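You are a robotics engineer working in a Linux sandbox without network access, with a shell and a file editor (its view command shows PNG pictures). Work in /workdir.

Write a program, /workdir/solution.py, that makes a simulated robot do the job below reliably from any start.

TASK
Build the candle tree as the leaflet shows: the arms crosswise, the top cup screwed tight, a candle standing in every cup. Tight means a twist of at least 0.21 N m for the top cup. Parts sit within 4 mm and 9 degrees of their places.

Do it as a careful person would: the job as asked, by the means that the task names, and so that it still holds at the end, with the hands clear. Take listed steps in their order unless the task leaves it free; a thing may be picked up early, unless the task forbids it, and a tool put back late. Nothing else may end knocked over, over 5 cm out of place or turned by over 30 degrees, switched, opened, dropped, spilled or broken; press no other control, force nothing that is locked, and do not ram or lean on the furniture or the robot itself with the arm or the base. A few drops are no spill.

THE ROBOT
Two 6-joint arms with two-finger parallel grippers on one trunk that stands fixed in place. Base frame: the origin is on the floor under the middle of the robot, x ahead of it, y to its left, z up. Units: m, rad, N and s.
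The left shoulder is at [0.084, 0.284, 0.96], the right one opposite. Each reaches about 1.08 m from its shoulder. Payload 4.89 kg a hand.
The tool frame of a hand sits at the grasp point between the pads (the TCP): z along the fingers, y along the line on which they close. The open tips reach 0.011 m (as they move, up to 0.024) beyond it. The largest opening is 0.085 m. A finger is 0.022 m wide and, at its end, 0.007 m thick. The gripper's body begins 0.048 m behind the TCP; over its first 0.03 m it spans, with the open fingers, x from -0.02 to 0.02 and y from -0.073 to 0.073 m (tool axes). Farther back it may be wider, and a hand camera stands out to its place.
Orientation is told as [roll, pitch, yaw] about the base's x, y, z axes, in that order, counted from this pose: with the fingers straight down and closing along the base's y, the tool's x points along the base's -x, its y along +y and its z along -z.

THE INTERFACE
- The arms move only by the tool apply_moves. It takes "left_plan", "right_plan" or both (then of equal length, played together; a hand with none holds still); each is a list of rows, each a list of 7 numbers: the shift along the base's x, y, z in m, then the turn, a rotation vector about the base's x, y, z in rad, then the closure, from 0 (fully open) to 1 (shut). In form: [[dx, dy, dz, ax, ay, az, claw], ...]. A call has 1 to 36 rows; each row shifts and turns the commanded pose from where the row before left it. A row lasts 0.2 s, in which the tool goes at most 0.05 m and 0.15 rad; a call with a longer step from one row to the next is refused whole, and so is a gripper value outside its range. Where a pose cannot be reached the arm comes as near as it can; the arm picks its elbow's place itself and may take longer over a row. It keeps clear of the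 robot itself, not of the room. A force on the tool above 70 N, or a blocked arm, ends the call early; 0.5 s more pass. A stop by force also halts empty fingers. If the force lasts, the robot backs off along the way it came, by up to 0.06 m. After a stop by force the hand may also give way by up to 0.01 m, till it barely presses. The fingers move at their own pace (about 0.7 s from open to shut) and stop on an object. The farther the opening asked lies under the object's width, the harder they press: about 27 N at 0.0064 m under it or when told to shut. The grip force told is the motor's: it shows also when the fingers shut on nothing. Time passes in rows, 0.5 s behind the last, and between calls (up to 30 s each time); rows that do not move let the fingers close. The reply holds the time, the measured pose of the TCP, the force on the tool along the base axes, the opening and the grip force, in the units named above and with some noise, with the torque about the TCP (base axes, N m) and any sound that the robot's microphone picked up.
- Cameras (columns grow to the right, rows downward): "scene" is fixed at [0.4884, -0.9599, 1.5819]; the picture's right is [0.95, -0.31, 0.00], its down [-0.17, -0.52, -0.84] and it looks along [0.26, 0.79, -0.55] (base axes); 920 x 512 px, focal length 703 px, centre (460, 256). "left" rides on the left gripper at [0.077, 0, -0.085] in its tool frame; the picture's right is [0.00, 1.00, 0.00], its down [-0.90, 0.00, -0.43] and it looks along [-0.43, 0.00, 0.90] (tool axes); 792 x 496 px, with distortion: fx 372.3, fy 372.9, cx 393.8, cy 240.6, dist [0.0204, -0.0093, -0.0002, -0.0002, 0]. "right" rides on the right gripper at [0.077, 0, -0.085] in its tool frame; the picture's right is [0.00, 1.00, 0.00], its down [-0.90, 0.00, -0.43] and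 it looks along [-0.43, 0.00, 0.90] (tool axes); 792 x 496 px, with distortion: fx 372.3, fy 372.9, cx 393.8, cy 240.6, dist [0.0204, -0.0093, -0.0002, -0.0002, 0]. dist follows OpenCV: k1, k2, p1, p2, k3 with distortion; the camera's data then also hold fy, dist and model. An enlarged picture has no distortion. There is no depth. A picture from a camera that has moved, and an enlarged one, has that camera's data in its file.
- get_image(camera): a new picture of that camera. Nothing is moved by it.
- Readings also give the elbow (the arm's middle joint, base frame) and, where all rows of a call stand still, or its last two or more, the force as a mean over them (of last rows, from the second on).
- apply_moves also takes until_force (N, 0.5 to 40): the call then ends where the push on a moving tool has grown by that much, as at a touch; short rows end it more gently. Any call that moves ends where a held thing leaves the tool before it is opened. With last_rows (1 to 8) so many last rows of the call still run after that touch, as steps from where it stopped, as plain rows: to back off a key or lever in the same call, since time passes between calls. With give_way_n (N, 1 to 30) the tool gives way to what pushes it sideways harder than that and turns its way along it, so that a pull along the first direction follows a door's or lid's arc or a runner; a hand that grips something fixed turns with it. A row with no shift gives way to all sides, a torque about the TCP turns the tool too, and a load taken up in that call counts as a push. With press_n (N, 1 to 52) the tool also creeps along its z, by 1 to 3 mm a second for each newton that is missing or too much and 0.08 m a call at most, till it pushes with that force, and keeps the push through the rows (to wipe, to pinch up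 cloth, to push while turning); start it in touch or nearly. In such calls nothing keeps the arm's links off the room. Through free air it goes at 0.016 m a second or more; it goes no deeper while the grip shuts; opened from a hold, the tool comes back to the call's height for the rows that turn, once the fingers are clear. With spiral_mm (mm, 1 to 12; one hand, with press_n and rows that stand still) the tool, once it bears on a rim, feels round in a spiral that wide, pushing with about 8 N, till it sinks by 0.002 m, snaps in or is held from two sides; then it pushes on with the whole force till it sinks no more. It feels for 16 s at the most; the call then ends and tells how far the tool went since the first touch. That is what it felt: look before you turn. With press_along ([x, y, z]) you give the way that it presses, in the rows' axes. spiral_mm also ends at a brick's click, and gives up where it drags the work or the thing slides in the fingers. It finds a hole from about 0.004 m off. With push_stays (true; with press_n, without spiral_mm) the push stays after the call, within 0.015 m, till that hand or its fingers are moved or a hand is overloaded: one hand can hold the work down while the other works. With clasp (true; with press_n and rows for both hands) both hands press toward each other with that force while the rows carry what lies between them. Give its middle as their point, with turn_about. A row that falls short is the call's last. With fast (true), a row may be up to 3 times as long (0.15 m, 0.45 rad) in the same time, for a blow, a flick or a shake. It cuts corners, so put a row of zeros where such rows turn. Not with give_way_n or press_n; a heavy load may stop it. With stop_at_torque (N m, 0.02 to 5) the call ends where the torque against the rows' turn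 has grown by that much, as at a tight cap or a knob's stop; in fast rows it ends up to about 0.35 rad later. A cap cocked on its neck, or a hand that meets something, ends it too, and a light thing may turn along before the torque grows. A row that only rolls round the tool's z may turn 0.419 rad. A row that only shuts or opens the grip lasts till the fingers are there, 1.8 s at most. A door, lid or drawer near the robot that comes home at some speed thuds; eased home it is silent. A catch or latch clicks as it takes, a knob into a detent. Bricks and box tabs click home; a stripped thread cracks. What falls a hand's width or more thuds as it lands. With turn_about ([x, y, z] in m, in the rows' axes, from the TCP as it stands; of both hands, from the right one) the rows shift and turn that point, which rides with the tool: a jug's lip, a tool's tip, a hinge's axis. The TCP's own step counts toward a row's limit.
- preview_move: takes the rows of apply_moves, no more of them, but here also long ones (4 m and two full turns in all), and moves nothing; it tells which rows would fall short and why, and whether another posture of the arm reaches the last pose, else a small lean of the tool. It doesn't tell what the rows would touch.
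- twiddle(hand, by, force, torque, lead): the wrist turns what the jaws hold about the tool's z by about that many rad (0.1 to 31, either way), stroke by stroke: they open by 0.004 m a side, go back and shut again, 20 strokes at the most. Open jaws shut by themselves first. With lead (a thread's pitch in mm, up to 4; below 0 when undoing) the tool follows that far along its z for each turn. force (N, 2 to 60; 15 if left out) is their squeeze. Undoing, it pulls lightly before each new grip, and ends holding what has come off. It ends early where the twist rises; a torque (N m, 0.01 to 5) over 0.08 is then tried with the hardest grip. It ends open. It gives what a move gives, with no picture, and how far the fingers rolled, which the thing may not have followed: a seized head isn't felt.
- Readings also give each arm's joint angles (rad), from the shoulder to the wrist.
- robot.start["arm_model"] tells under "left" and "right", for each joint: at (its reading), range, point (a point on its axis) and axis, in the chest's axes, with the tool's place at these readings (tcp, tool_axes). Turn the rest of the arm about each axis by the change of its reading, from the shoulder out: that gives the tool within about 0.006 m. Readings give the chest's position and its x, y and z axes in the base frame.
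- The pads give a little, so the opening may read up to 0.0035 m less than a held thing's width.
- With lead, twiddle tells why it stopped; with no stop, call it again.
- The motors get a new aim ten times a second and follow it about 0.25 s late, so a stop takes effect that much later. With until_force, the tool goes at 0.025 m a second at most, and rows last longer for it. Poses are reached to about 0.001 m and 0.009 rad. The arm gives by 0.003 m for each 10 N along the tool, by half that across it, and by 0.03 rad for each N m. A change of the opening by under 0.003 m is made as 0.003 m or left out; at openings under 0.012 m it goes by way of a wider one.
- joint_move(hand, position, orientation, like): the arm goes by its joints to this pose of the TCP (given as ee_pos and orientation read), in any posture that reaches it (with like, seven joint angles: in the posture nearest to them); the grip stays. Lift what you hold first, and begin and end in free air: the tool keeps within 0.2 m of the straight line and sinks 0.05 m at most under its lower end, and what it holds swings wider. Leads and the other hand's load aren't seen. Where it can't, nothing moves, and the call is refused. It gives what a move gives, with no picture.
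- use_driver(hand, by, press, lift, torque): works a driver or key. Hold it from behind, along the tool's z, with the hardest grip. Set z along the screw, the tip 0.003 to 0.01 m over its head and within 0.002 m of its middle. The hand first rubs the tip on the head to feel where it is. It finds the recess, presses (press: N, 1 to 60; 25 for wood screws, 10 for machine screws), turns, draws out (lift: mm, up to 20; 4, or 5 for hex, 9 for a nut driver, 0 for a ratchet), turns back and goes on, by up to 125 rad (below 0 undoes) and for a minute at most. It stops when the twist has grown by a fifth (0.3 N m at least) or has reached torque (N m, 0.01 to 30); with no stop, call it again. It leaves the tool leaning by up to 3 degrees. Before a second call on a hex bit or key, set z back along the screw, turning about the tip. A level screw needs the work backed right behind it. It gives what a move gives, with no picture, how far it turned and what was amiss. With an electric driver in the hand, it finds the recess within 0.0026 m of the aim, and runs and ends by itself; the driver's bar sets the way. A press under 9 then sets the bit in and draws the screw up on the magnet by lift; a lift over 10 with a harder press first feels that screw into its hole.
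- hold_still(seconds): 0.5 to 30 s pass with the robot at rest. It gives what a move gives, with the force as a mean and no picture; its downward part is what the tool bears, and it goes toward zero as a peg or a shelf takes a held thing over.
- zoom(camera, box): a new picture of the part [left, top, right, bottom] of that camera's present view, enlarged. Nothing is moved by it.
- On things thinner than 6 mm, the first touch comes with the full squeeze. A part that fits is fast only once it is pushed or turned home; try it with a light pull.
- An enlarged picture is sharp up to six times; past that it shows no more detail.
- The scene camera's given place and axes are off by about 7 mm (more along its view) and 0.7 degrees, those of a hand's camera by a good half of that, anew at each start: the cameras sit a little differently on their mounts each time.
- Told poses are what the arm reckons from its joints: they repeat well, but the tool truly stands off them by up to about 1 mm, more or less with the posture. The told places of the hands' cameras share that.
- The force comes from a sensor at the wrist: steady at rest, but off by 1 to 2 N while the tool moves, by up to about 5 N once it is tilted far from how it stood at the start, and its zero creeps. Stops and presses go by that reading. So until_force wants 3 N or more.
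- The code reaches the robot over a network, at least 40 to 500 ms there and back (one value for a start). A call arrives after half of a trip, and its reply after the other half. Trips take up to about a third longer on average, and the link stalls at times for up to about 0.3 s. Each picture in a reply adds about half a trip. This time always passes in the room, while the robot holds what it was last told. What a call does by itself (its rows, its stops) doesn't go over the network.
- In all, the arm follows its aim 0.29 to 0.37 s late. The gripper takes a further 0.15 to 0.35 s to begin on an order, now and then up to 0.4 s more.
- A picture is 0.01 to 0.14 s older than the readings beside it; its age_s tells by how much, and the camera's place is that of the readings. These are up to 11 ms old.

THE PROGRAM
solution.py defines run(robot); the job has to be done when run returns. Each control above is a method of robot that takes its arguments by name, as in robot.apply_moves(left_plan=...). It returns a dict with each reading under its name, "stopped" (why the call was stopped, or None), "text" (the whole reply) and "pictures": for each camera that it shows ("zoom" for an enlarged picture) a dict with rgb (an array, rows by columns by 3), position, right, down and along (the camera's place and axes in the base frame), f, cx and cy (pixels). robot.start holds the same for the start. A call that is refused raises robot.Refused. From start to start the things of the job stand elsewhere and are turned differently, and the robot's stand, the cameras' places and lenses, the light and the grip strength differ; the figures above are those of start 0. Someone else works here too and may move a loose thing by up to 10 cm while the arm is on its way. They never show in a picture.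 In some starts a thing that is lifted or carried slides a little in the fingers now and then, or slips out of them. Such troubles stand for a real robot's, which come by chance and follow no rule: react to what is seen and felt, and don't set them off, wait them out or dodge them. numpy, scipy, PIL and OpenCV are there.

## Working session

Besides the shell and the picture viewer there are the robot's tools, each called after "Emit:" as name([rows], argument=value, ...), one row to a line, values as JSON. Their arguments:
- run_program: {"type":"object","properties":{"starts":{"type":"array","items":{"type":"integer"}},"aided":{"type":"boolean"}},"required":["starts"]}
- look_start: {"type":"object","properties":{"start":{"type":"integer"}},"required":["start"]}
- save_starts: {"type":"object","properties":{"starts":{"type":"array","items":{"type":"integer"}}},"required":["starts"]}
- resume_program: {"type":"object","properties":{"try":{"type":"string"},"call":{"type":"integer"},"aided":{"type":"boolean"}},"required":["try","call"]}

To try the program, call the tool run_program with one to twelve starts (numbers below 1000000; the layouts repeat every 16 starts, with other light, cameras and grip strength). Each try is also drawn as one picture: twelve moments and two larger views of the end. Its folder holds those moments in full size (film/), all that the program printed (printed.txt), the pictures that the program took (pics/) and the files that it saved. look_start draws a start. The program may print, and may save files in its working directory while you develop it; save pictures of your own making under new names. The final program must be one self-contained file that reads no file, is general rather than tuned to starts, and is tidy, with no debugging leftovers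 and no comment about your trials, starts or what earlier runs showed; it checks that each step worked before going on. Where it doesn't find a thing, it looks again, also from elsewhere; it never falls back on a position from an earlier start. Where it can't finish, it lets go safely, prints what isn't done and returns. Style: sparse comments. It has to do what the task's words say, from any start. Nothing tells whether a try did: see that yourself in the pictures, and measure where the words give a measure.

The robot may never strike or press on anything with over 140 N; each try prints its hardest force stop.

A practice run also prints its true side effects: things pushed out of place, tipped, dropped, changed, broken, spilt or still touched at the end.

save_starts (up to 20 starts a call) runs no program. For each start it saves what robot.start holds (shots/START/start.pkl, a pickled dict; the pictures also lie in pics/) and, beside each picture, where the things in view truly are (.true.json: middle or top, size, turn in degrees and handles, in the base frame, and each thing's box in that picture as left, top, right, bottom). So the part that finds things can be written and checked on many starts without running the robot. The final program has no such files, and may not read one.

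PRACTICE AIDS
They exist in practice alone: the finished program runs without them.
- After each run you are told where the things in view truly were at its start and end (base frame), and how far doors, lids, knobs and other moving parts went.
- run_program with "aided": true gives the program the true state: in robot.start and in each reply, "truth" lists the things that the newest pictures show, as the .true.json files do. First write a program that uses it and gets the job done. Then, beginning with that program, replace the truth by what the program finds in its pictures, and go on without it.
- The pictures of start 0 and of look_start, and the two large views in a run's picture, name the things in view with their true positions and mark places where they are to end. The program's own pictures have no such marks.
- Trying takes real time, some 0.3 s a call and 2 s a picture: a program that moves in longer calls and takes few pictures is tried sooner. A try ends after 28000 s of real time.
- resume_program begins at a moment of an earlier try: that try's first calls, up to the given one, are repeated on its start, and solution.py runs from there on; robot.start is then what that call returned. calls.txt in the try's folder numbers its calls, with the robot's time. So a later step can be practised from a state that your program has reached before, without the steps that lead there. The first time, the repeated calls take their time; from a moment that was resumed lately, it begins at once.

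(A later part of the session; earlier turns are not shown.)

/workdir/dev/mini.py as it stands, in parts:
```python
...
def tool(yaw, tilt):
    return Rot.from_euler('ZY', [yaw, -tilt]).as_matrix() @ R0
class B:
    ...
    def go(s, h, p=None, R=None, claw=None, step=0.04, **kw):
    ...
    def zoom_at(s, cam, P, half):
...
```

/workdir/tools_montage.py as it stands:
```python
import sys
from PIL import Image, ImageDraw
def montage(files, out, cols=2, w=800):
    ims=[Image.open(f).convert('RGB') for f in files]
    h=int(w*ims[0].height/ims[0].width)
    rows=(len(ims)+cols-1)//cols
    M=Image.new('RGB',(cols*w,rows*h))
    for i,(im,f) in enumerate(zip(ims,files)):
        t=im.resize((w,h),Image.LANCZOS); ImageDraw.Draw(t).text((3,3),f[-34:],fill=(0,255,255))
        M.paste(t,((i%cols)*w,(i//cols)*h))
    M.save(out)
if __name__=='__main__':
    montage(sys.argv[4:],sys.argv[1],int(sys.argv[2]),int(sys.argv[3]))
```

View /workdir/runs/003_start0/pics/004_zoom.png

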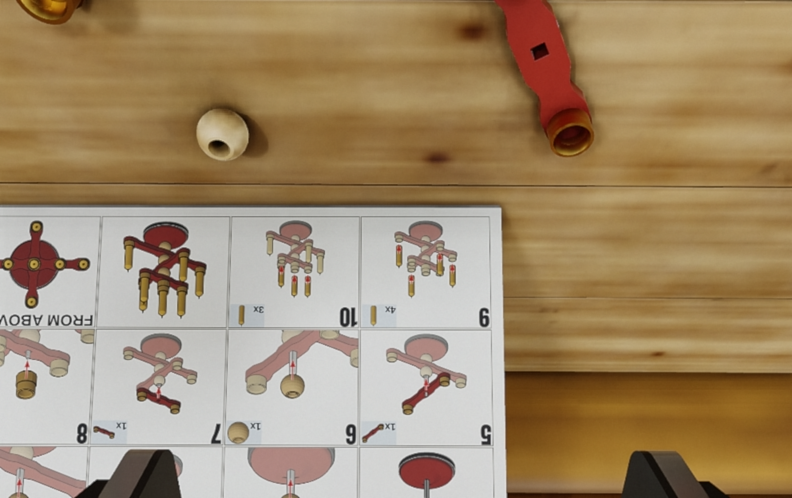

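View /workdir/pics/a.png

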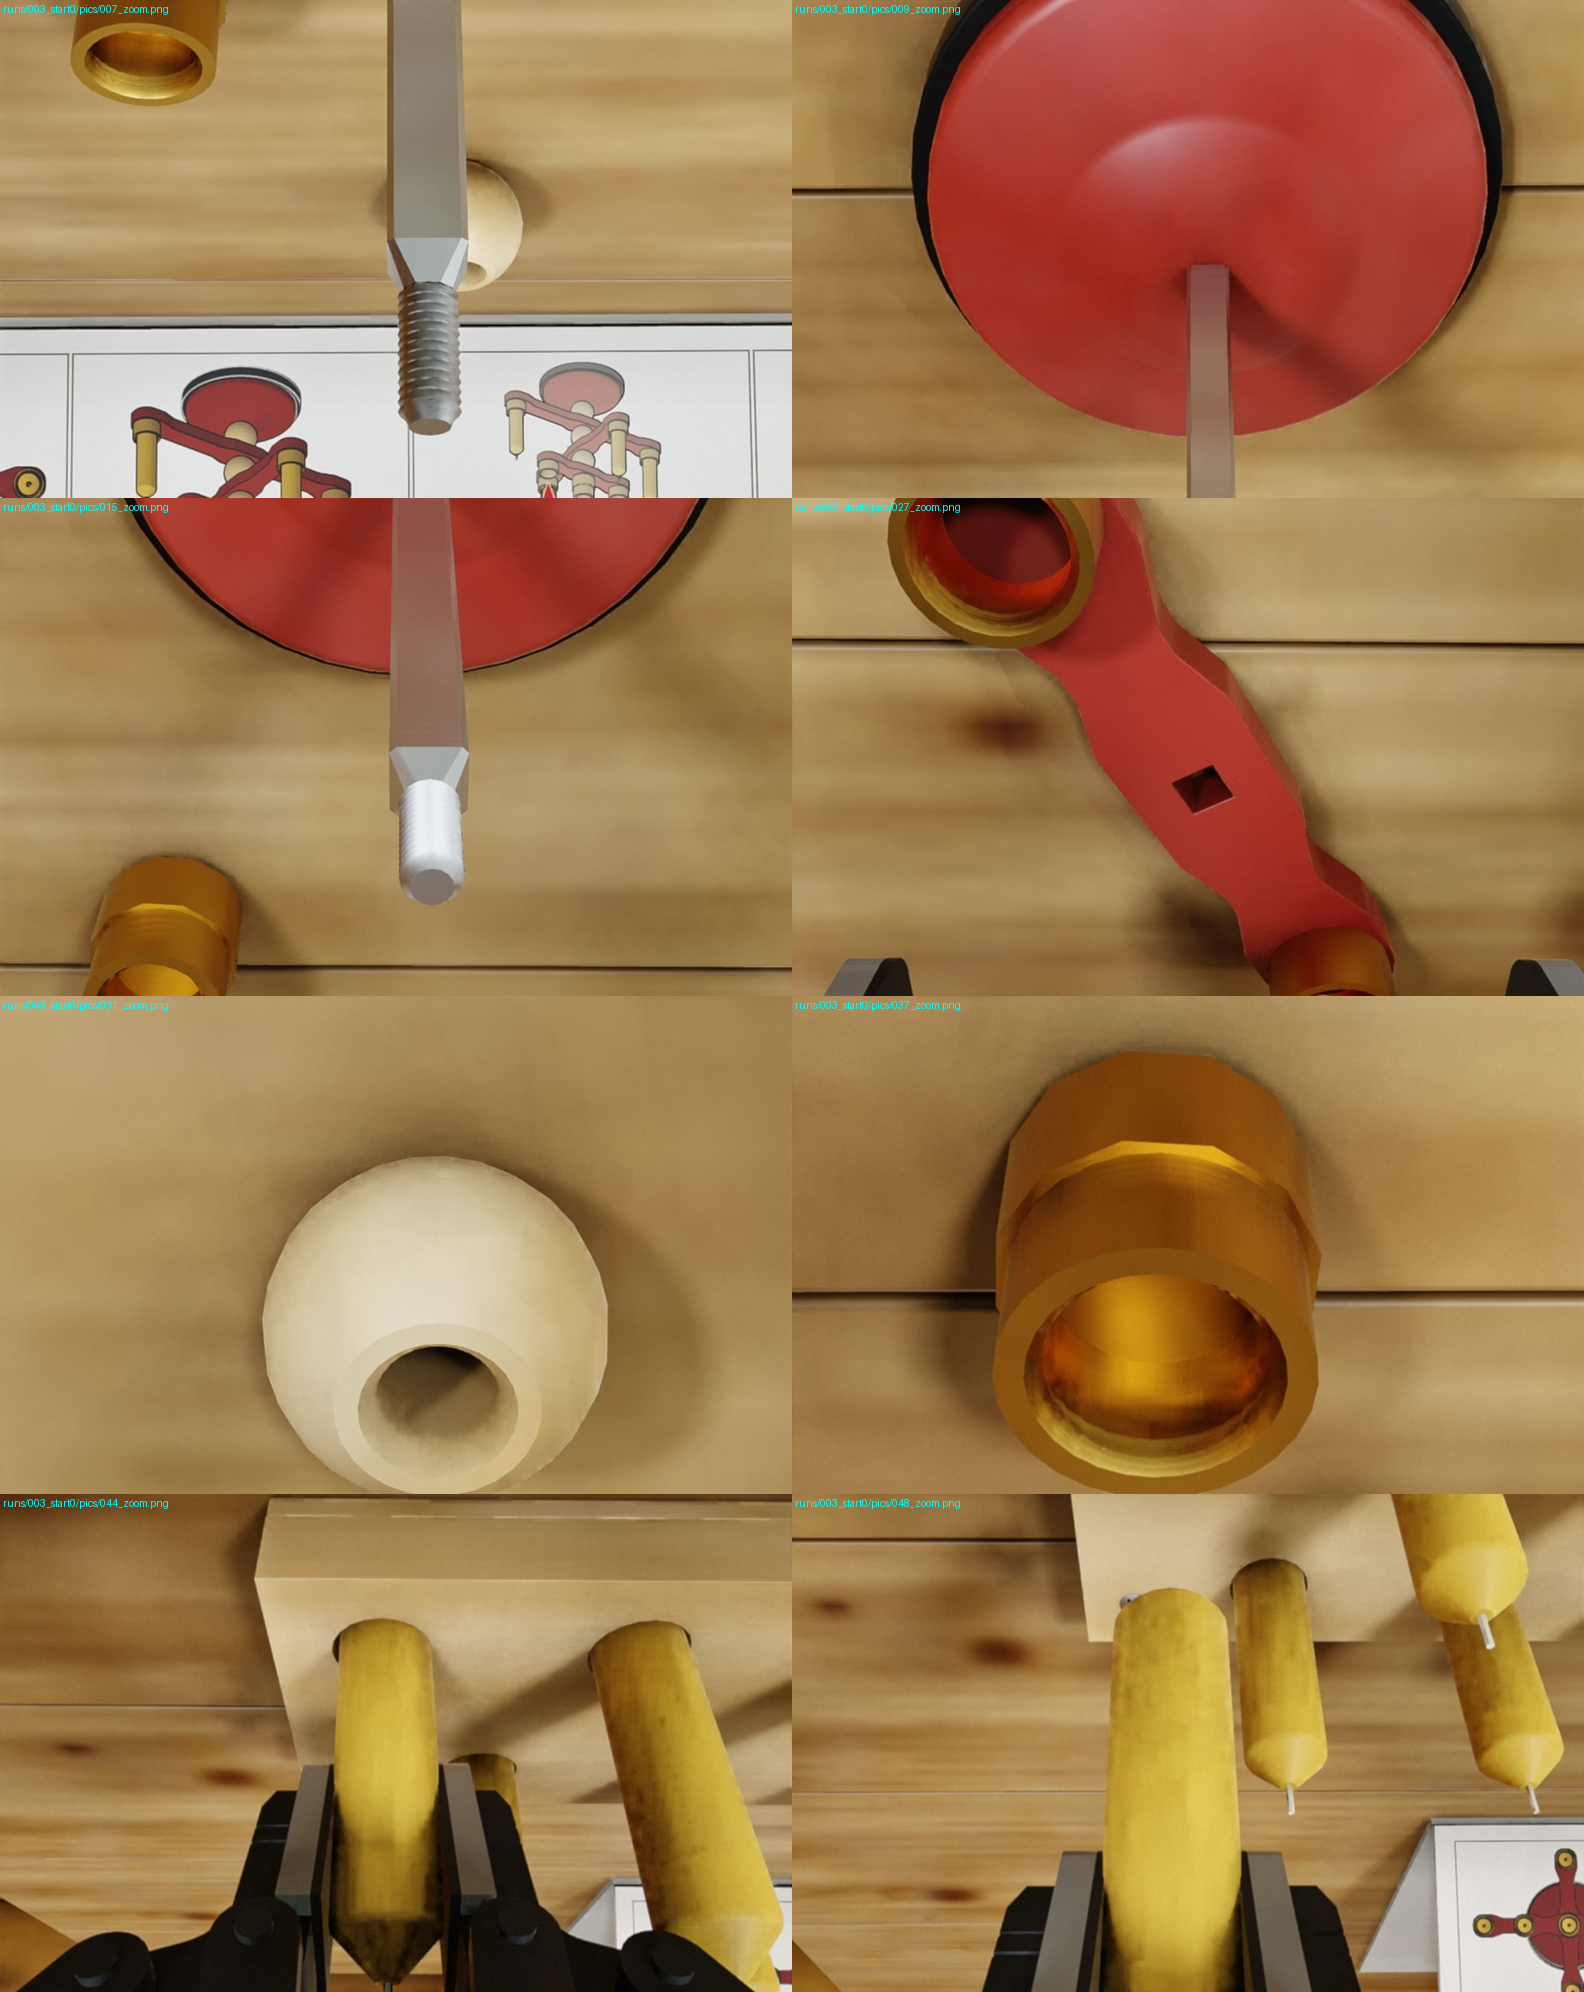

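View /workdir/pics/b.png

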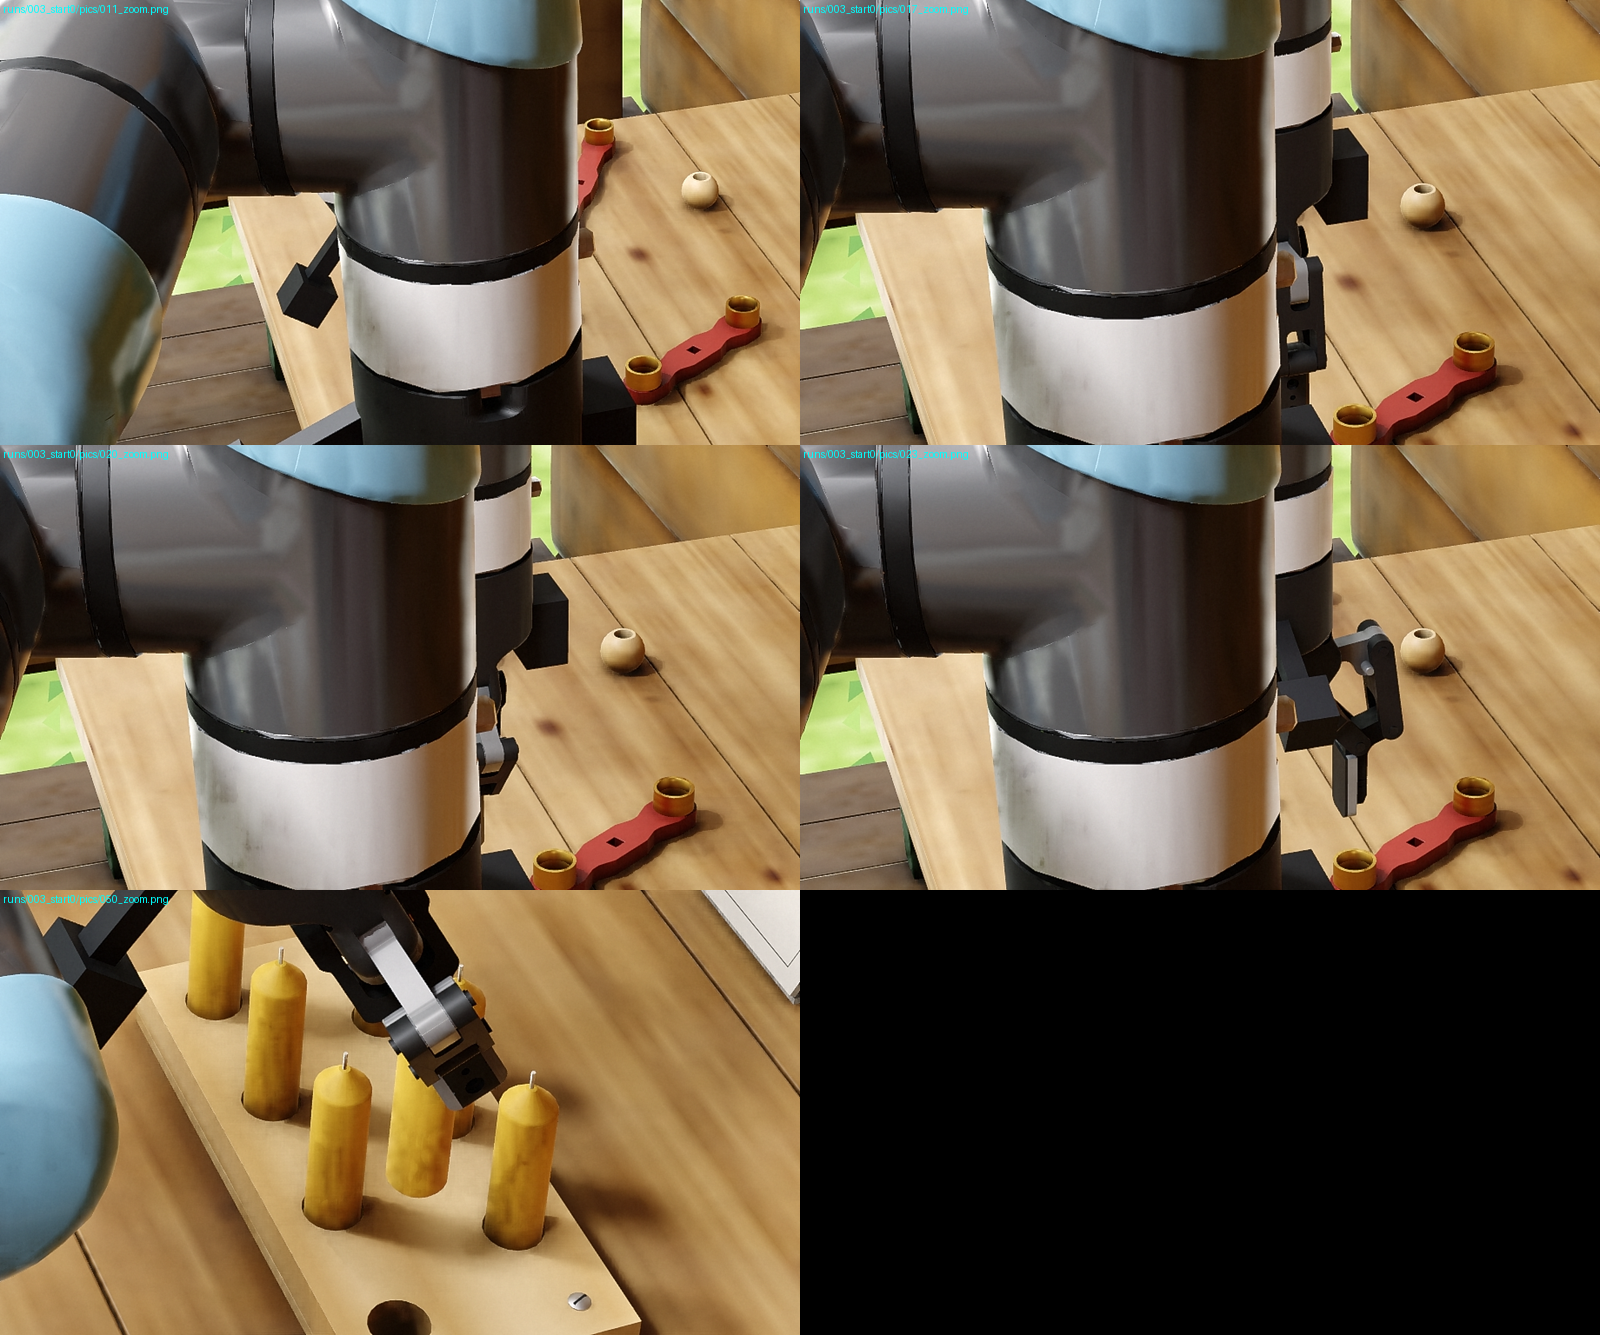

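```bash
cd /workdir; cat dev/mini.py > solution.py; cat >> solution.py <<'EOF'
def run(robot):
    b = B(robot)
    b.go('right', [0.3, -0.3, 1.1])
    b.go('left', [0.7, 0.3, 1.1])
    b.go('left', [0.72, -0.05, 1.0], tool(-0.43, 0))
    b.zoom_at('scene', [0.70, -0.05, 1.07], 0.10)
    b.go('left', None, None, 1)
    b.zoom_at('scene', [0.70, -0.05, 1.07], 0.10)
    b.go('left', None, tool(1.14, 0), 0)
    b.zoom_at('scene', [0.70, -0.05, 1.07], 0.10)
    b.go('left', None, None, 0.62)
    b.zoom_at('scene', [0.70, -0.05, 1.07], 0.10)
    for i in range(6):
        r = robot.apply_moves(left_plan=[[0,0,0,0,0,0,0.62]]); print('zero', r['left_ee_pos'], r['left_orientation'], r['time'])
    for i in range(3):
        r = robot.hold_still(seconds=1); print('hold', r['left_ee_pos'], r['left_orientation'], r['time'])
    for i in range(6):
        r = robot.apply_moves(left_plan=[[0.0003,0,0,0,0,0,0.62]]); print('small', r['left_ee_pos'], r['left_orientation'], r['time'])
    for i in range(6):
        r = robot.apply_moves(left_plan=[[0.01*(-1)**i,0,0,0,0,0,0.62]]+[[0,0,0,0,0,0,0.62]]*3); print('back and forth', r['left_ee_pos'], r['left_orientation'], r['time'])
    b.last = r
    b.go('left', [0.784, 0.156, 1.0], tool(0.227, 0), 0.5)
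    b.go('left', [0.784, 0.156, 0.875], tool(0.227, 0), 0.5)
    b.go('left', None, None, 1)
    print(robot.hold_still(seconds=1)['text'])
    b.go('left', [0.784, 0.156, 0.885], None, step=0.002, until_force=25)
    print(b.last['text'])
    b.last = robot.hold_still(seconds=1); print(b.last['text'])
    b.zoom_at('scene', [0.784, 0.156, 0.8], 0.10)
    b.go('left', [0.784, 0.156, 0.875], None, step=0.002, until_force=25)
    b.go('left', None, tool(0.0, 0), stop_at_torque=1.0)
    print(b.last['text'])
    b.go('left', None, None, 0)
    b.go('left', [0.784, 0.156, 1.0])
EOF
```

```text
(no output)
```

Emit:
run_program(starts=[4])

```text
start 4: the program ran to its end; ended at 59 s after 47 calls; force stops 0; side effects: none; picture: runs/004_start4/film.png
truly, at the start (base frame, m): candle tree foot middle [0.784, 0.156, 0.822], turned 13.0 degrees; birch bead middle [0.899, 0.194, 0.754], turned -142.0 degrees; long arm middle [0.646, 0.244, 0.753], turned 99.0 degrees; birch bead middle [0.927, 0.122, 0.754], turned -115.0 degrees; medium arm middle [0.798, 0.389, 0.753], turned -74.0 degrees; birch bead middle [1.002, 0.487, 0.754], turned 2.0 degrees; short arm middle [0.942, 0.356, 0.753], turned 13.0 degrees; beeswax candle middle [0.802, -0.136, 0.788], turned -90.0 degrees; beeswax candle middle [0.802, -0.192, 0.788], turned -90.0 degrees; beeswax candle middle [0.802, -0.248, 0.788], turned -90.0 degrees; beeswax candle middle [0.802, -0.304, 0.788], turned -90.0 degrees; beeswax candle middle [0.858, -0.164, 0.788], turned -90.0 degrees; beeswax candle middle [0.858, -0.22, 0.788], turned -90.0 degrees; beeswax candle middle [0.858, -0.276, 0.788], turned -90.0 degrees; top cup middle [0.667, -0.185, 0.757], turned -42.0 degrees
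truly, at the end (base frame, m): candle tree foot middle [0.783, 0.156, 0.822], turned 0.0 degrees; birch bead middle [0.899, 0.194, 0.754], turned -142.0 degrees; long arm middle [0.646, 0.244, 0.753], turned 99.0 degrees; birch bead middle [0.927, 0.122, 0.754], turned -115.0 degrees; medium arm middle [0.798, 0.389, 0.753], turned -74.0 degrees; birch bead middle [1.002, 0.487, 0.754], turned 2.0 degrees; short arm middle [0.942, 0.356, 0.753], turned 13.0 degrees; beeswax candle middle [0.802, -0.136, 0.788], turned -90.0 degrees; beeswax candle middle [0.802, -0.192, 0.788], turned -90.0 degrees; beeswax candle middle [0.802, -0.248, 0.788], turned -90.0 degrees; beeswax candle middle [0.802, -0.304, 0.788], turned -90.0 degrees; beeswax candle middle [0.858, -0.164, 0.788], turned -90.0 degrees; beeswax candle middle [0.858, -0.22, 0.788], turned -90.0 degrees; beeswax candle middle [0.858, -0.276, 0.788], turned -90.0 degrees; top cup middle [0.667, -0.185, 0.757], turned -42.0 degrees; leaflet middle [1.093, -0.034, 0.873], turned -83.0 degrees
he tool's z of: [3.316, -2.618]
chest position: [0.0, 0.0, 0.9599]
chest axes: [[1.0, 0.0, -0.0002], [0.0, 1.0, 0.0], [0.0002, 0.0, 1.0]]
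time: 51.8
left_ee_pos: [0.7845, 0.1561, 0.8841]
left_orientation: [0.002, 0.0, 0.225]
left_force: [0.0, 0.0, -10.5]
left_mean force: [0.06, 0.14, -10.56]
left_ft_torque: [0.02, 0.01, -0.01]
left_finger_gap: 0.008
left_grip_force: 28.5
left_joint angles: [0.176, 0.763, 0.0, 1.175, 1.937, 1.573, 0.401]
left_elbow: [0.348, 0.3622, 1.267]
right_ee_pos: [0.3004, -0.2996, 1.0994]
right_orientation: [0.0, 0.0, -0.002]
right_force: [-0.2, 0.6, -0.6]
right_mean force: [-0.19, 0.45, -0.57]
right_ft_torque: [-0.07, -0.03, 0.01]
right_finger_gap: 0.0852
right_grip_force: 0.2
right_joint angles: [-0.058, -0.649, 0.0, 2.11, 1.463, 1.571, -0.056]
right_elbow: [-0.196, -0.398, 1.299]
chest position: [0.0001, 0.0, 0.9599]
chest axes: [[1.0, 0.0, -0.0003], [0.0, 1.0, -0.0001], [0.0003, 0.0001, 1.0]]
scene [279, 191, 490, 308] 4.36 times; it has an f, cx and cy of its own {'position': array([ 0.5332, -0.6845,  1.4025]), 'right': array([ 0.906 , -0.4233,  0.    ]), 'down': array([-0.2449, -0.5241, -0.8157]), 'along': array([ 0.3453,  0.739 , -0.5785]), 'f': 2702.4, 'cx': 789.2, 'cy': 284.3, 'age_s': 0.095}
go left [0.784 0.156 0.875] err [ 0.1 -0.1  0.3] [0. 0. 0.] None [] F [0.1, 0.4, -10.1] gap 0.008 t 53.9 2.5
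go left [0.7841 0.1559 0.8753] err [0.6 0.  0.8] [-0.002  0.005  0.005] None [] F [-0.6, 0.1, -10.3] gap 0.008 t 55.0 1.7
time: 55.0
left_ee_pos: [0.7847, 0.1559, 0.8761]
left_orientation: [-0.002, 0.005, 0.005]
left_force: [-0.6, 0.1, -10.3]
left_ft_torque: [-0.01, -0.1, 0.0]
left_finger_gap: 0.008
left_grip_force: 29.3
left_joint angles: [0.175, 0.771, 0.0, 1.182, 1.948, 1.567, 0.178]
left_elbow: [0.351, 0.3621, 1.265]
right_ee_pos: [0.3004, -0.2996, 1.0994]
right_orientation: [0.0, 0.0, 0.0]
right_force: [-0.2, 0.5, -0.7]
right_ft_torque: [-0.06, -0.03, 0.01]
right_finger_gap: 0.0852
right_grip_force: 0.1
right_joint angles: [-0.058, -0.649, 0.0, 2.11, 1.463, 1.571, -0.056]
right_elbow: [-0.196, -0.398, 1.299]
left joints allow a turn about the tool's z of: [3.142, -2.793]
chest position: [0.0001, 0.0, 0.9599]
chest axes: [[1.0, 0.0, -0.0003], [0.0, 1.0, -0.0001], [0.0003, 0.0001, 1.0]]
go left [0.7847 0.1559 0.8761] err [-1.3 -0.3 -0.2] [ 0.    -0.001  0.   ] None [] F [-0.1, 0.0, 0.0] gap 0.0852 t 57.0 1.8
go left [0.784 0.156 1.   ] err [ 0.4  0.6 -0.3] [ 0.    -0.002  0.   ] None [] F [-0.2, 0.6, 0.2] gap 0.0852 t 58.6 1.3
```

```bash
cd /workdir; grep -E '^(go|zero|hold|small|back|left_mean)' runs/004_start4/printed.txt; P=runs/004_start4/pics; python3 tools_montage.py pics/a.png 2 920 $(ls $P/*zoom.png | head -4); for f in $(ls $P/*zoom.json | head -4); do cat $f; echo; done
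```

```text
go right [ 0.3 -0.3  1.1] err [ 0.2  0.3 -0.6] [-0.    -0.003 -0.002] None [] F [0.4, 0.8, -0.7] gap 0.0852 t 2.2 1.5
go left [0.7 0.3 1.1] err [ 0.3 -0.1 -0.2] [0. 0. 0.] None [] F [0.2, 0.2, -0.2] gap 0.0852 t 3.8 1.1
go left [ 0.72 -0.05  1.  ] err [-0.2 -0.2 -0.5] [ 0.002  0.    -0.001] None [] F [0.2, 0.3, 0.0] gap 0.0852 t 6.6 2.0
go left [ 0.7198 -0.0502  0.9995] err [-0.1  0.2  0.2] [-0.002 -0.     0.   ] None [] F [-0.1, 0.4, 0.2] gap 0.0 t 8.8 1.2
go left [ 0.7197 -0.05    0.9997] err [0.1 0.2 0.3] [ 0.001 -0.003  0.001] None [] F [0.0, 0.1, 0.1] gap 0.0852 t 12.6 2.9
go left [ 0.7198 -0.0498  1.    ] err [ 0.1 -0.1  0.2] [0.    0.    0.002] None [] F [-0.1, 0.1, 0.3] gap 0.032 t 14.7 1.5
zero [0.7199, -0.0499, 1.0002] [-0.002, -0.002, 1.143] 15.9
zero [0.7199, -0.0499, 1.0002] [-0.002, -0.002, 1.143] 16.9
zero [0.7199, -0.0499, 1.0002] [-0.002, -0.002, 1.143] 17.9
zero [0.7199, -0.0499, 1.0001] [-0.002, -0.002, 1.143] 18.9
zero [0.7199, -0.0499, 1.0002] [-0.002, -0.002, 1.143] 19.9
zero [0.7199, -0.0499, 1.0002] [-0.002, -0.002, 1.143] 20.9
hold [0.7199, -0.0499, 1.0002] [-0.002, -0.002, 1.143] 22.4
hold [0.7199, -0.0499, 1.0002] [-0.002, -0.002, 1.143] 24.0
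hold [0.7199, -0.0499, 1.0002] [-0.002, -0.002, 1.143] 25.6
small [0.7199, -0.0499, 1.0001] [-0.002, -0.002, 1.143] 26.6
small [0.7205, -0.0504, 1.0001] [-0.002, -0.002, 1.143] 27.6
small [0.7205, -0.0504, 1.0002] [-0.002, -0.002, 1.143] 28.5
small [0.7205, -0.0504, 1.0002] [-0.002, -0.002, 1.143] 29.5
small [0.722, -0.0497, 1.0] [-0.002, -0.002, 1.143] 30.5
small [0.7219, -0.0497, 0.9999] [-0.002, -0.002, 1.143] 31.5
back and forth [0.7318, -0.0494, 0.9993] [-0.002, -0.002, 1.143] 33.0
back and forth [0.722, -0.0497, 0.9992] [-0.002, 0.0, 1.143] 34.6
back and forth [0.7314, -0.0497, 0.9995] [-0.002, -0.002, 1.143] 36.2
back and forth [0.7218, -0.0497, 0.9993] [-0.002, -0.002, 1.143] 37.8
back and forth [0.7317, -0.0498, 0.9995] [-0.002, -0.002, 1.143] 39.4
back and forth [0.7221, -0.05, 0.9996] [-0.002, -0.002, 1.143] 40.9
go left [0.784 0.156 1.   ] err [-0.6  0.8  0.1] [ 0.001 -0.004 -0.002] None [] F [0.1, 0.0, 0.1] gap 0.0428 t 43.5 1.9
go left [0.784 0.156 0.875] err [ 0.2  0.1 -0.2] [ 0.002  0.    -0.002] None [] F [0.1, -0.1, 0.3] gap 0.0428 t 45.0 1.4
go left [0.7842 0.1561 0.8748] err [ 0.  -0.4  0. ] [0. 0. 0.] None [] F [0.0, 0.1, 0.6] gap 0.008 t 46.6 1.8
left_mean force: [-0.11, 0.16, 0.57]
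go left [0.784 0.156 0.885] err [ 0.4  0.  -0.9] [0. 0. 0.] None [] F [0.0, 0.0, -10.3] gap 0.008 t 50.2 2.8
left_mean force: [0.06, 0.14, -10.56]
go left [0.784 0.156 0.875] err [ 0.1 -0.1  0.3] [0. 0. 0.] None [] F [0.1, 0.4, -10.1] gap 0.008 t 53.9 2.5
go left [0.7841 0.1559 0.8753] err [0.6 0.  0.8] [-0.002  0.005  0.005] None [] F [-0.6, 0.1, -10.3] gap 0.008 t 55.0 1.7
go left [0.7847 0.1559 0.8761] err [-1.3 -0.3 -0.2] [ 0.    -0.001  0.   ] None [] F [-0.1, 0.0, 0.0] gap 0.0852 t 57.0 1.8
go left [0.784 0.156 1.   ] err [ 0.4  0.6 -0.3] [ 0.    -0.002  0.   ] None [] F [-0.2, 0.6, 0.2] gap 0.0852 t 58.6 1.3
{"position": [0.5332, -0.6845, 1.4025], "right": [0.906, -0.4233, 0.0], "down": [-0.2449, -0.5241, -0.8157], "along": [0.3453, 0.739, -0.5785], "f": 1834.3, "cx": 761.9, "cy": 517.9, "age_s": 0.079}
{"position": [0.5332, -0.6845, 1.4025], "right": [0.906, -0.4233, 0.0], "down": [-0.2449, -0.5241, -0.8157], "along": [0.3453, 0.739, -0.5785], "f": 1834.3, "cx": 761.9, "cy": 517.9, "age_s": 0.085}
{"position": [0.5332, -0.6845, 1.4025], "right": [0.906, -0.4233, 0.0], "down": [-0.2449, -0.5241, -0.8157], "along": [0.3453, 0.739, -0.5785], "f": 1834.3, "cx": 761.9, "cy": 517.9, "age_s": 0.077}
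{"position": [0.5332, -0.6845, 1.4025], "right": [0.906, -0.4233, 0.0], "down": [-0.2449, -0.5241, -0.8157], "along": [0.3453, 0.739, -0.5785], "f": 1834.3, "cx": 761.9, "cy": 517.9, "age_s": 0.098}
```

View /workdir/pics/a.png

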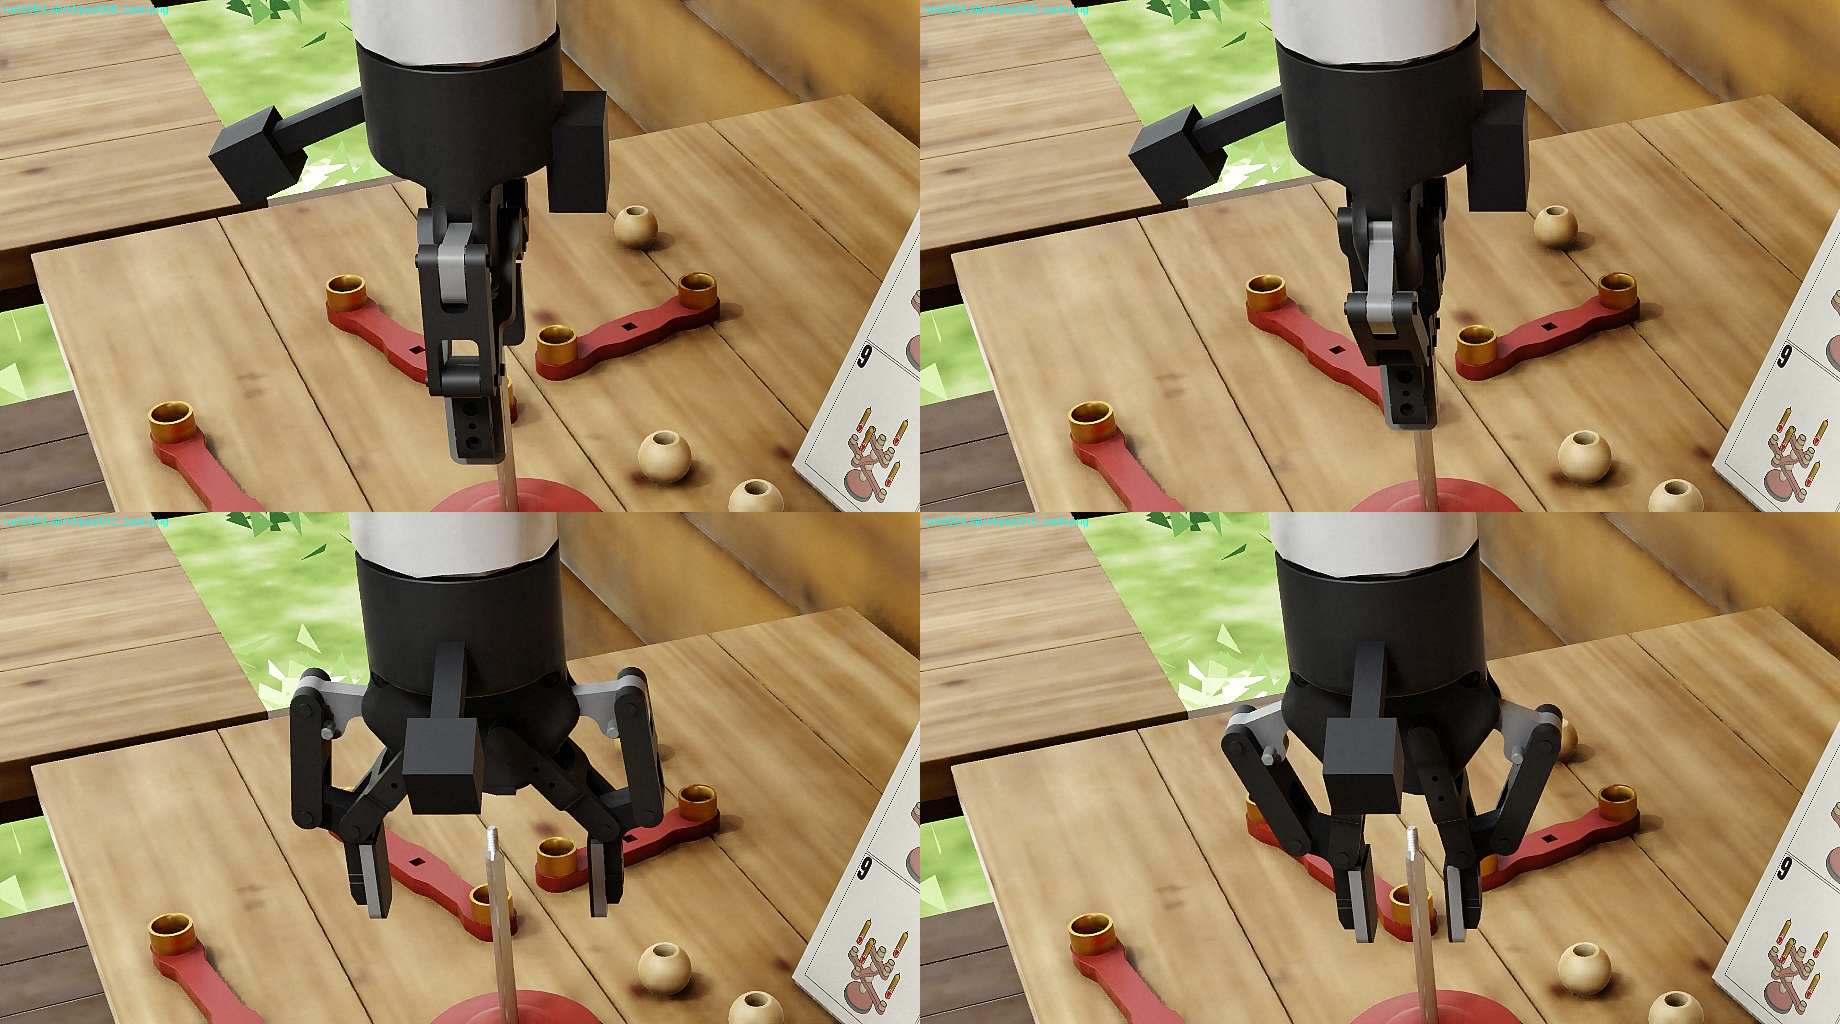

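```bash
cd /workdir; cat > dev/meas.py <<'EOF'
import json, numpy as np
from scipy.spatial.transform import Rotation as Rot
R0=np.diag([-1.,1,-1])
def ray(j,u,v):
    return np.array(j['position']), np.array(j['right'])*(u-j['cx'])/j['f']+np.array(j['down'])*(v-j['cy'])/j['f']+np.array(j['along'])
def hit(j,u,v,p,n):
    o,d=ray(j,u,v); return o+d*((np.array(p)-o)@n)/(d@n)
EOF
python3 - <<'EOF'
import sys; sys.path.insert(0,'dev')
from meas import *
j=json.load(open('runs/004_start4/pics/006_zoom.json'))
p=np.array([0.7198,-0.0502,0.9995]); R=Rot.from_euler('z',-0.43).as_matrix()@R0
def T(u,v,y): return np.round(R.T@(hit(j,u,v,p+R[:,1]*y,R[:,1])-p)*1000,1)
print('tip open', T(450,463,-0.046),T(497,463,-0.046))
print('tip closed', T(1384-920,429,-0.007),T(1433-920,429,-0.007))
print('cam', [T(u,v,-0.013) for u,v in [(209,155),(268,124),(298,176),(240,207)]])
print('box', [T(u,v,-0.014) for u,v in [(553,124),(609,124),(607,212),(550,212)]])
print('cyl', [T(u,v,0) for u,v in [(358,40),(372,155),(560,35),(555,150)]], T(460,184,-0.0375), T(460,72,-0.0375))
print('link', [T(u,v,-0.068) for u,v in [(420,262),(492,262),(427,392),(495,392)]])
j=json.load(open('runs/004_start4/pics/012_zoom.json'))
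p=np.array([0.7198,-0.0498,1.0]); R=Rot.from_euler('z',1.14).as_matrix()@R0
def T(u,v,x): return np.round(R.T@(hit(j,u,v-512,p+R[:,0]*x,R[:,0])-p)*1000,1)
print('open', [T(u,v,0.015) for u,v in [(290,700),(292,820),(650,700),(650,815),(350,900),(370,917),(385,917),(590,917),(606,917),(622,900),(365,845),(590,845)]])
print('cam', [T(u,v,0.09) for u,v in [(405,718),(476,718),(402,775),(474,775),(408,813),(477,813)]])
print('g32', [T(u-920,v,0.015) for u,v in [(1224,745),(1560,745),(1277,850),(1508,850),(1336,928),(1357,942),(1372,942),(1450,942),(1465,942),(1481,928),(1352,868),(1452,868)]])
# parts
j=json.load(open('runs/003_start0/pics/007_zoom.json'))
n=np.array([1.,0,0])
o=hit(j,430,427,[0.77,0,0],n);print('rod tip',o)
for nm,u,v,x in [('thread top L',398,412,0.77),('thread top R',461,412,0.77),('thread bottom',430,283,0.767),('cone bottom',430,238,0.766),('L',388,240,0.767),('R',468,240,0.767),('faceL',394,238,0.766),('faceR',462,238,0.766)]:
    print(nm,np.round((hit(j,u,v,[x,0,0],n)-o)*1000,1))
j=json.load(open('runs/003_start0/pics/009_zoom.json'))
print('rod base',hit(j,1208-792,265,[0.766,0,0],n), 'red width', hit(j,928-792,195,[0.77,0,0],n),hit(j,1487-792,195,[0.77,0,0],n),'black', hit(j,913-792,170,[0.77,0,0],n),hit(j,1502-792,170,[0.77,0,0],n))
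z=np.array([0,0,1.])
j=json.load(open('runs/003_start0/pics/027_zoom.json'))
Q=np.array([hit(j,u-792,v-498,[0,0,0.752],z) for u,v in [(1172,786),(1213,765),(1234,796),(1194,814)]]); print(Q, np.linalg.norm(Q-np.roll(Q,1,0),axis=1))
c=Q.mean(0); A=Rot.from_euler('z',30,degrees=True).as_matrix()
print([np.round(A.T@(hit(j,u-792,v-498,[0,0,0.752],z)-c)*1000,1) for u,v in [(1047,672),(1075,700),(1097,760),(1140,820),(1180,868),(1226,897),(1240,915),(1245,955),(1160,625),(1175,650),(1226,695),(1300,822),(1310,868),(1370,925)]])
print('cup',[np.round(A.T@(hit(j,u-792,v-498,[0,0,0.767],z)-c)*1000,1) for u,v in [(888,545),(1098,555),(905,545),(1080,555),(1000,648),(1000,635)]])
j=json.load(open('runs/003_start0/pics/031_zoom.json'))
print('bead',[np.round(hit(j,u,v-996,[0,0,zz],z)*1000,1) for u,v,zz in [(263,1322,.754),(608,1322,.754),(334,1410,.768),(542,1410,.768),(358,1410,.768),(518,1410,.768),(438,1345,.768),(438,1476,.768),(376,1385,.766),(499,1385,.766)]])
j=json.load(open('runs/003_start0/pics/037_zoom.json'))
print('topcup',[np.round(hit(j,u-792,v-996,[0,0,zz],z)*1000,1) for u,v,zz in [(993,1375,.775),(1319,1375,.775),(1024,1375,.775),(1287,1375,.775),(1155,1248,.775),(1155,1273,.775),(1155,1476,.775),(996,1270,.757),(1321,1258,.757)]])
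EOF
```

```text
tip open [ 24.9 -46.    1.1] [  6.2 -46.    1.2]
tip closed [25. -7. 10.] [ 4.6 -7.  10.1]
cam [array([ 108.,  -13., -116.]), array([  84. ,  -13. , -128.3]), array([  75.9,  -13. , -107.4]), array([ 99.9, -13. , -94.7])]
box [array([ -21.8,  -14. , -128.4]), array([ -42.6,  -14. , -128.4]), array([-40.1, -14. , -92.6]), array([-18.3, -14. , -92.7])]
cyl [array([  49.4,   -0. , -155.6]), array([  49.8,   -0. , -110. ]), array([ -25.1,    0. , -157.3]), array([ -20.3,    0. , -111.9])] [  10.9  -37.5 -115.3] [   6.8  -37.5 -158. ]
link [array([ 22.8, -68. , -99.5]), array([ -2.8, -68. , -99.4]), array([ 26. , -68. , -45.4]), array([  0.6, -68. , -45.3])]
open [array([  15. ,   79.1, -102.7]), array([ 15. ,  85.9, -51.2]), array([  15. ,  -57.1, -102.3]), array([ 15. , -55.4, -53. ]), array([ 15. ,  67.9, -14.3]), array([15. , 60.8, -6.2]), array([15. , 54.6, -6.2]), array([ 15. , -29.2,  -5.8]), array([ 15. , -35.7,  -5.8]), array([ 15. , -42.6, -13.9]), array([ 15. ,  58.6, -39.9]), array([ 15. , -31. , -39.5])]
cam [array([  90. ,   21. , -131.2]), array([  90. ,   -2.9, -131.1]), array([  90. ,   24.4, -109.8]), array([  90. ,   -0.3, -109.7]), array([ 90. ,  24. , -95.1]), array([ 90.,   0., -95.])]
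g32 [array([ 15. ,  76.5, -83.9]), array([ 15. , -52.6, -83.5]), array([ 15. ,  62.1, -37.6]), array([ 15. , -30.1, -37.3]), array([15. , 42.5, -0.8]), array([15. , 34.6,  6.1]), array([15. , 28.4,  6.1]), array([15. , -3.7,  6.2]), array([15. , -9.9,  6.2]), array([ 15. , -17. ,  -0.6]), array([ 15. ,  33. , -29.2]), array([ 15. ,  -7.1, -29. ])]
rod tip [0.77       0.02796594 0.91376943]
thread top L [ 0.  -3.  -1.5]
thread top R [ 0.   3.  -1.5]
thread bottom [ -3.    0.2 -13.6]
cone bottom [ -4.    0.3 -18. ]
L [ -3.   -3.9 -18.4]
R [ -3.    4.  -18.3]
faceL [ -4.   -3.3 -18. ]
faceR [ -4.    3.4 -18. ]
rod base [0.766      0.028495   0.78061639] red width [ 0.77       -0.03020012  0.75074552] [0.77       0.08754394 0.75218144] black [ 0.77       -0.03457602  0.74152383] [0.77       0.09211486 0.74311514]
[[0.94483137 0.23387231 0.752     ]
 [0.93945239 0.24210371 0.752     ]
 [0.94743482 0.24664129 0.752     ]
 [0.95232011 0.23844636 0.752     ]] [0.00877515 0.00983308 0.00918199 0.00954059]
[array([-38.7, -11.4,   0. ]), array([-31.1, -10.3,   0. ]), array([-17.3, -14.5,   0. ]), array([  0.3, -15.4,   0. ]), array([ 16.7, -15.1,   0. ]), array([ 30. , -10.6,   0. ]), array([ 36.9, -10.6,   0. ]), array([ 50.2, -16.1,   0. ]), array([-36.5,  11.5,   0. ]), array([-30.9,  11.3,   0. ]), array([-18. ,  14.8,   0. ]), array([17.7, 13.6,  0. ]), array([31.1,  9.9,  0. ]), array([55.4, 14.5,  0. ])]
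cup [array([-73.5, -12. ,  15. ]), array([-57.1,  13.6,  15. ]), array([-72.2,  -9.9,  15. ]), array([-58.4,  11.3,  15. ]), array([-52. ,  -8.3,  15. ]), array([-53.8,  -6.9,  15. ])]
bead [array([854.9, 318. , 754. ]), array([855. , 353.6, 754. ]), array([856.1, 325.8, 768. ]), array([856.2, 345.7, 768. ]), array([856.1, 328.1, 768. ]), array([856.2, 343.4, 768. ]), array([848.8, 335.7, 768. ]), array([863.9, 335.8, 768. ]), array([854.6, 329.8, 766. ]), array([854.7, 341.7, 766. ])]
topcup [array([896.6, -46.6, 775. ]), array([896.7, -16.5, 775. ]), array([896.6, -43.7, 775. ]), array([896.7, -19.5, 775. ]), array([882.3, -31.5, 775. ]), array([885. , -31.5, 775. ]), array([909.3, -31.8, 775. ]), array([897.7, -48. , 757. ]), array([896.3, -15.1, 757. ])]
```

```bash
cd /workdir; cat > dev/mini.py <<'EOF'
import numpy as np, time
from scipy.spatial.transform import Rotation as Rot
R0 = np.diag([-1., 1., -1.])
def tool(yaw, tilt):
    return Rot.from_euler('ZY', [yaw, -tilt]).as_matrix() @ R0
D = np.radians
class B:
    def __init__(s, robot):
        s.r = robot; s.last = robot.start; s.claw = {h: 0. if robot.start[h + '_grip_force'] < 5 else 1. for h in ('left', 'right')}
        s.cmd = {h: s.pose(h) for h in s.claw}
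    def pose(s, h):
        return np.array(s.last[h + '_ee_pos']), Rot.from_euler('xyz', s.last[h + '_orientation']).as_matrix() @ R0
    def go(s, h, p=None, R=None, claw=None, step=0.04, **kw):
        p0, Ra = s.cmd[h]
        p = p0 if p is None else np.array(p, float); R = Ra if R is None else R
        if claw is not None: s.claw[h] = claw
        w = Rot.from_matrix(R @ Ra.T).as_rotvec()
        n = int(max(1, np.ceil(np.linalg.norm(p - p0) / step), np.ceil(np.linalg.norm(w) / 0.13)))
        rows = [list(map(float, [*((p - p0) / n), *(w / n), s.claw[h]]))] * n
        s.cmd[h] = p, R
        for i in range(0, n, 36):
            s.last = s.r.apply_moves(**{h + '_plan': rows[i:i + 36]}, **kw)
            if s.last['stopped']:
                s.cmd[h] = s.pose(h); break
        q, Q = s.pose(h)
        print('go', h, np.round(p, 4), 'err', np.round((q - p) * 1000, 1), np.round(Rot.from_matrix(Q @ R.T).as_rotvec(), 3), s.last['stopped'], 'F', s.last[h + '_force'], s.last[h + '_ft_torque'], 'gap', s.last[h + '_finger_gap'], s.last[h + '_grip_force'], 't', s.last['time'], s.extra())
        return s.last
    def extra(s):
        return [l for l in s.last['text'].split('\n') if not l.startswith(('time', 'left', 'right', 'chest'))]
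    def zoom_at(s, cam, P, half):
        pic = s.r.get_image(camera=cam)['pictures'][cam]
        d = np.array(P) - pic['position']; z = d @ pic['along']
        u = pic['cx'] + pic['f'] * (d @ pic['right']) / z; v = pic['cy'] + pic['f'] * (d @ pic['down']) / z
        a = pic['f'] * half / z; H, W = pic['rgb'].shape[:2]
        box = [int(max(0, u - a * W / H)), int(max(0, v - a)), int(min(W, u + a * W / H)), int(min(H, v + a))]
        return s.r.zoom(camera=cam, box=box)
    def truth(s):
        r = s.r.get_image(camera='scene')
        for t in r.get('truth', []):
            if 'candle' not in t['name'] or 'foot' in t['name']: print('   T', t['name'], t['centre'], t['yaw'], t['tilt'])
EOF
cat dev/mini.py > solution.py; cat >> solution.py <<'EOF'
def run(robot):
    b = B(robot); Z = np.array([0, 0, 1.])
    b.go('right', [0.3, -0.3, 1.1])
    F = np.array([0.784, 0.156, 0]); fy = D(13)
    def carry(h, P, yaw, tilt, off, F2, yaw2, seat, gap):
        R = tool(yaw, tilt); p = np.array(P) - R @ off
        b.go(h, [*p[:2], 0.98], R, 1 - gap / 0.085)
        b.go(h, p + 0.03 * Z); b.go(h, p, step=0.01); b.go(h, claw=1)
        b.go(h, p + 0.2 * Z)
        robot.get_image(camera=h)
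        R = tool(yaw2, tilt); p = F2 - R @ off
        b.go(h, [*p[:2], 0.98], R)
        b.go(h, p + 0.925 * Z, step=0.02)
        robot.get_image(camera=h)
        b.zoom_at('scene', F2 + 0.88 * Z, 0.07)
        b.go(h, p + (seat - 0.004) * Z, step=0.01, until_force=4)
        b.zoom_at('scene', F2 + 0.85 * Z, 0.09)
        b.go(h, claw=1 - gap / 0.085)
        b.go(h, [*p[:2], 0.98])
    off = np.array([0, 0, 0.014])
    carry('left', [1.002, 0.487, 0.754], 0, D(36), off, F, 0, 0.786, 0.055)
    carry('left', [0.646, 0.244, 0.746], D(99), 0, np.array([0.042, 0, 0.019]), F, fy, 0.806, 0.05)
    carry('left', [0.899, 0.194, 0.754], D(-45), D(36), off, F, 0, 0.826, 0.055)
    carry('left', [0.798, 0.389, 0.746], D(-74), 0, np.array([0.0, 0, 0.019]), F, fy - D(90), 0.846, 0.05)
    b.truth()
    carry('left', [0.927, 0.122, 0.754], D(-75), D(36), off, F, 0, 0.866, 0.055)
    carry('left', [0.942, 0.356, 0.746], D(13), 0, np.array([0.0, 0, 0.019]), F, fy, 0.886, 0.05)
    b.truth()
    b.go('left', [0.55, 0.45, 1.1])
    R = tool(0, 0)
    b.go('right', [0.667, -0.185, 0.9], R, 0.3)
    b.go('right', [0.667, -0.185, 0.768]); b.go('right', claw=1)
    b.go('right', [0.667, -0.185, 0.96])
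    b.go('right', [0.76, 0.12, 0.96])
    print(robot.preview_move(right_plan=[[0.024, 0.036, 0, 0, 0, 0, 1]])['text'])
EOF
```

```text
(no output)
```

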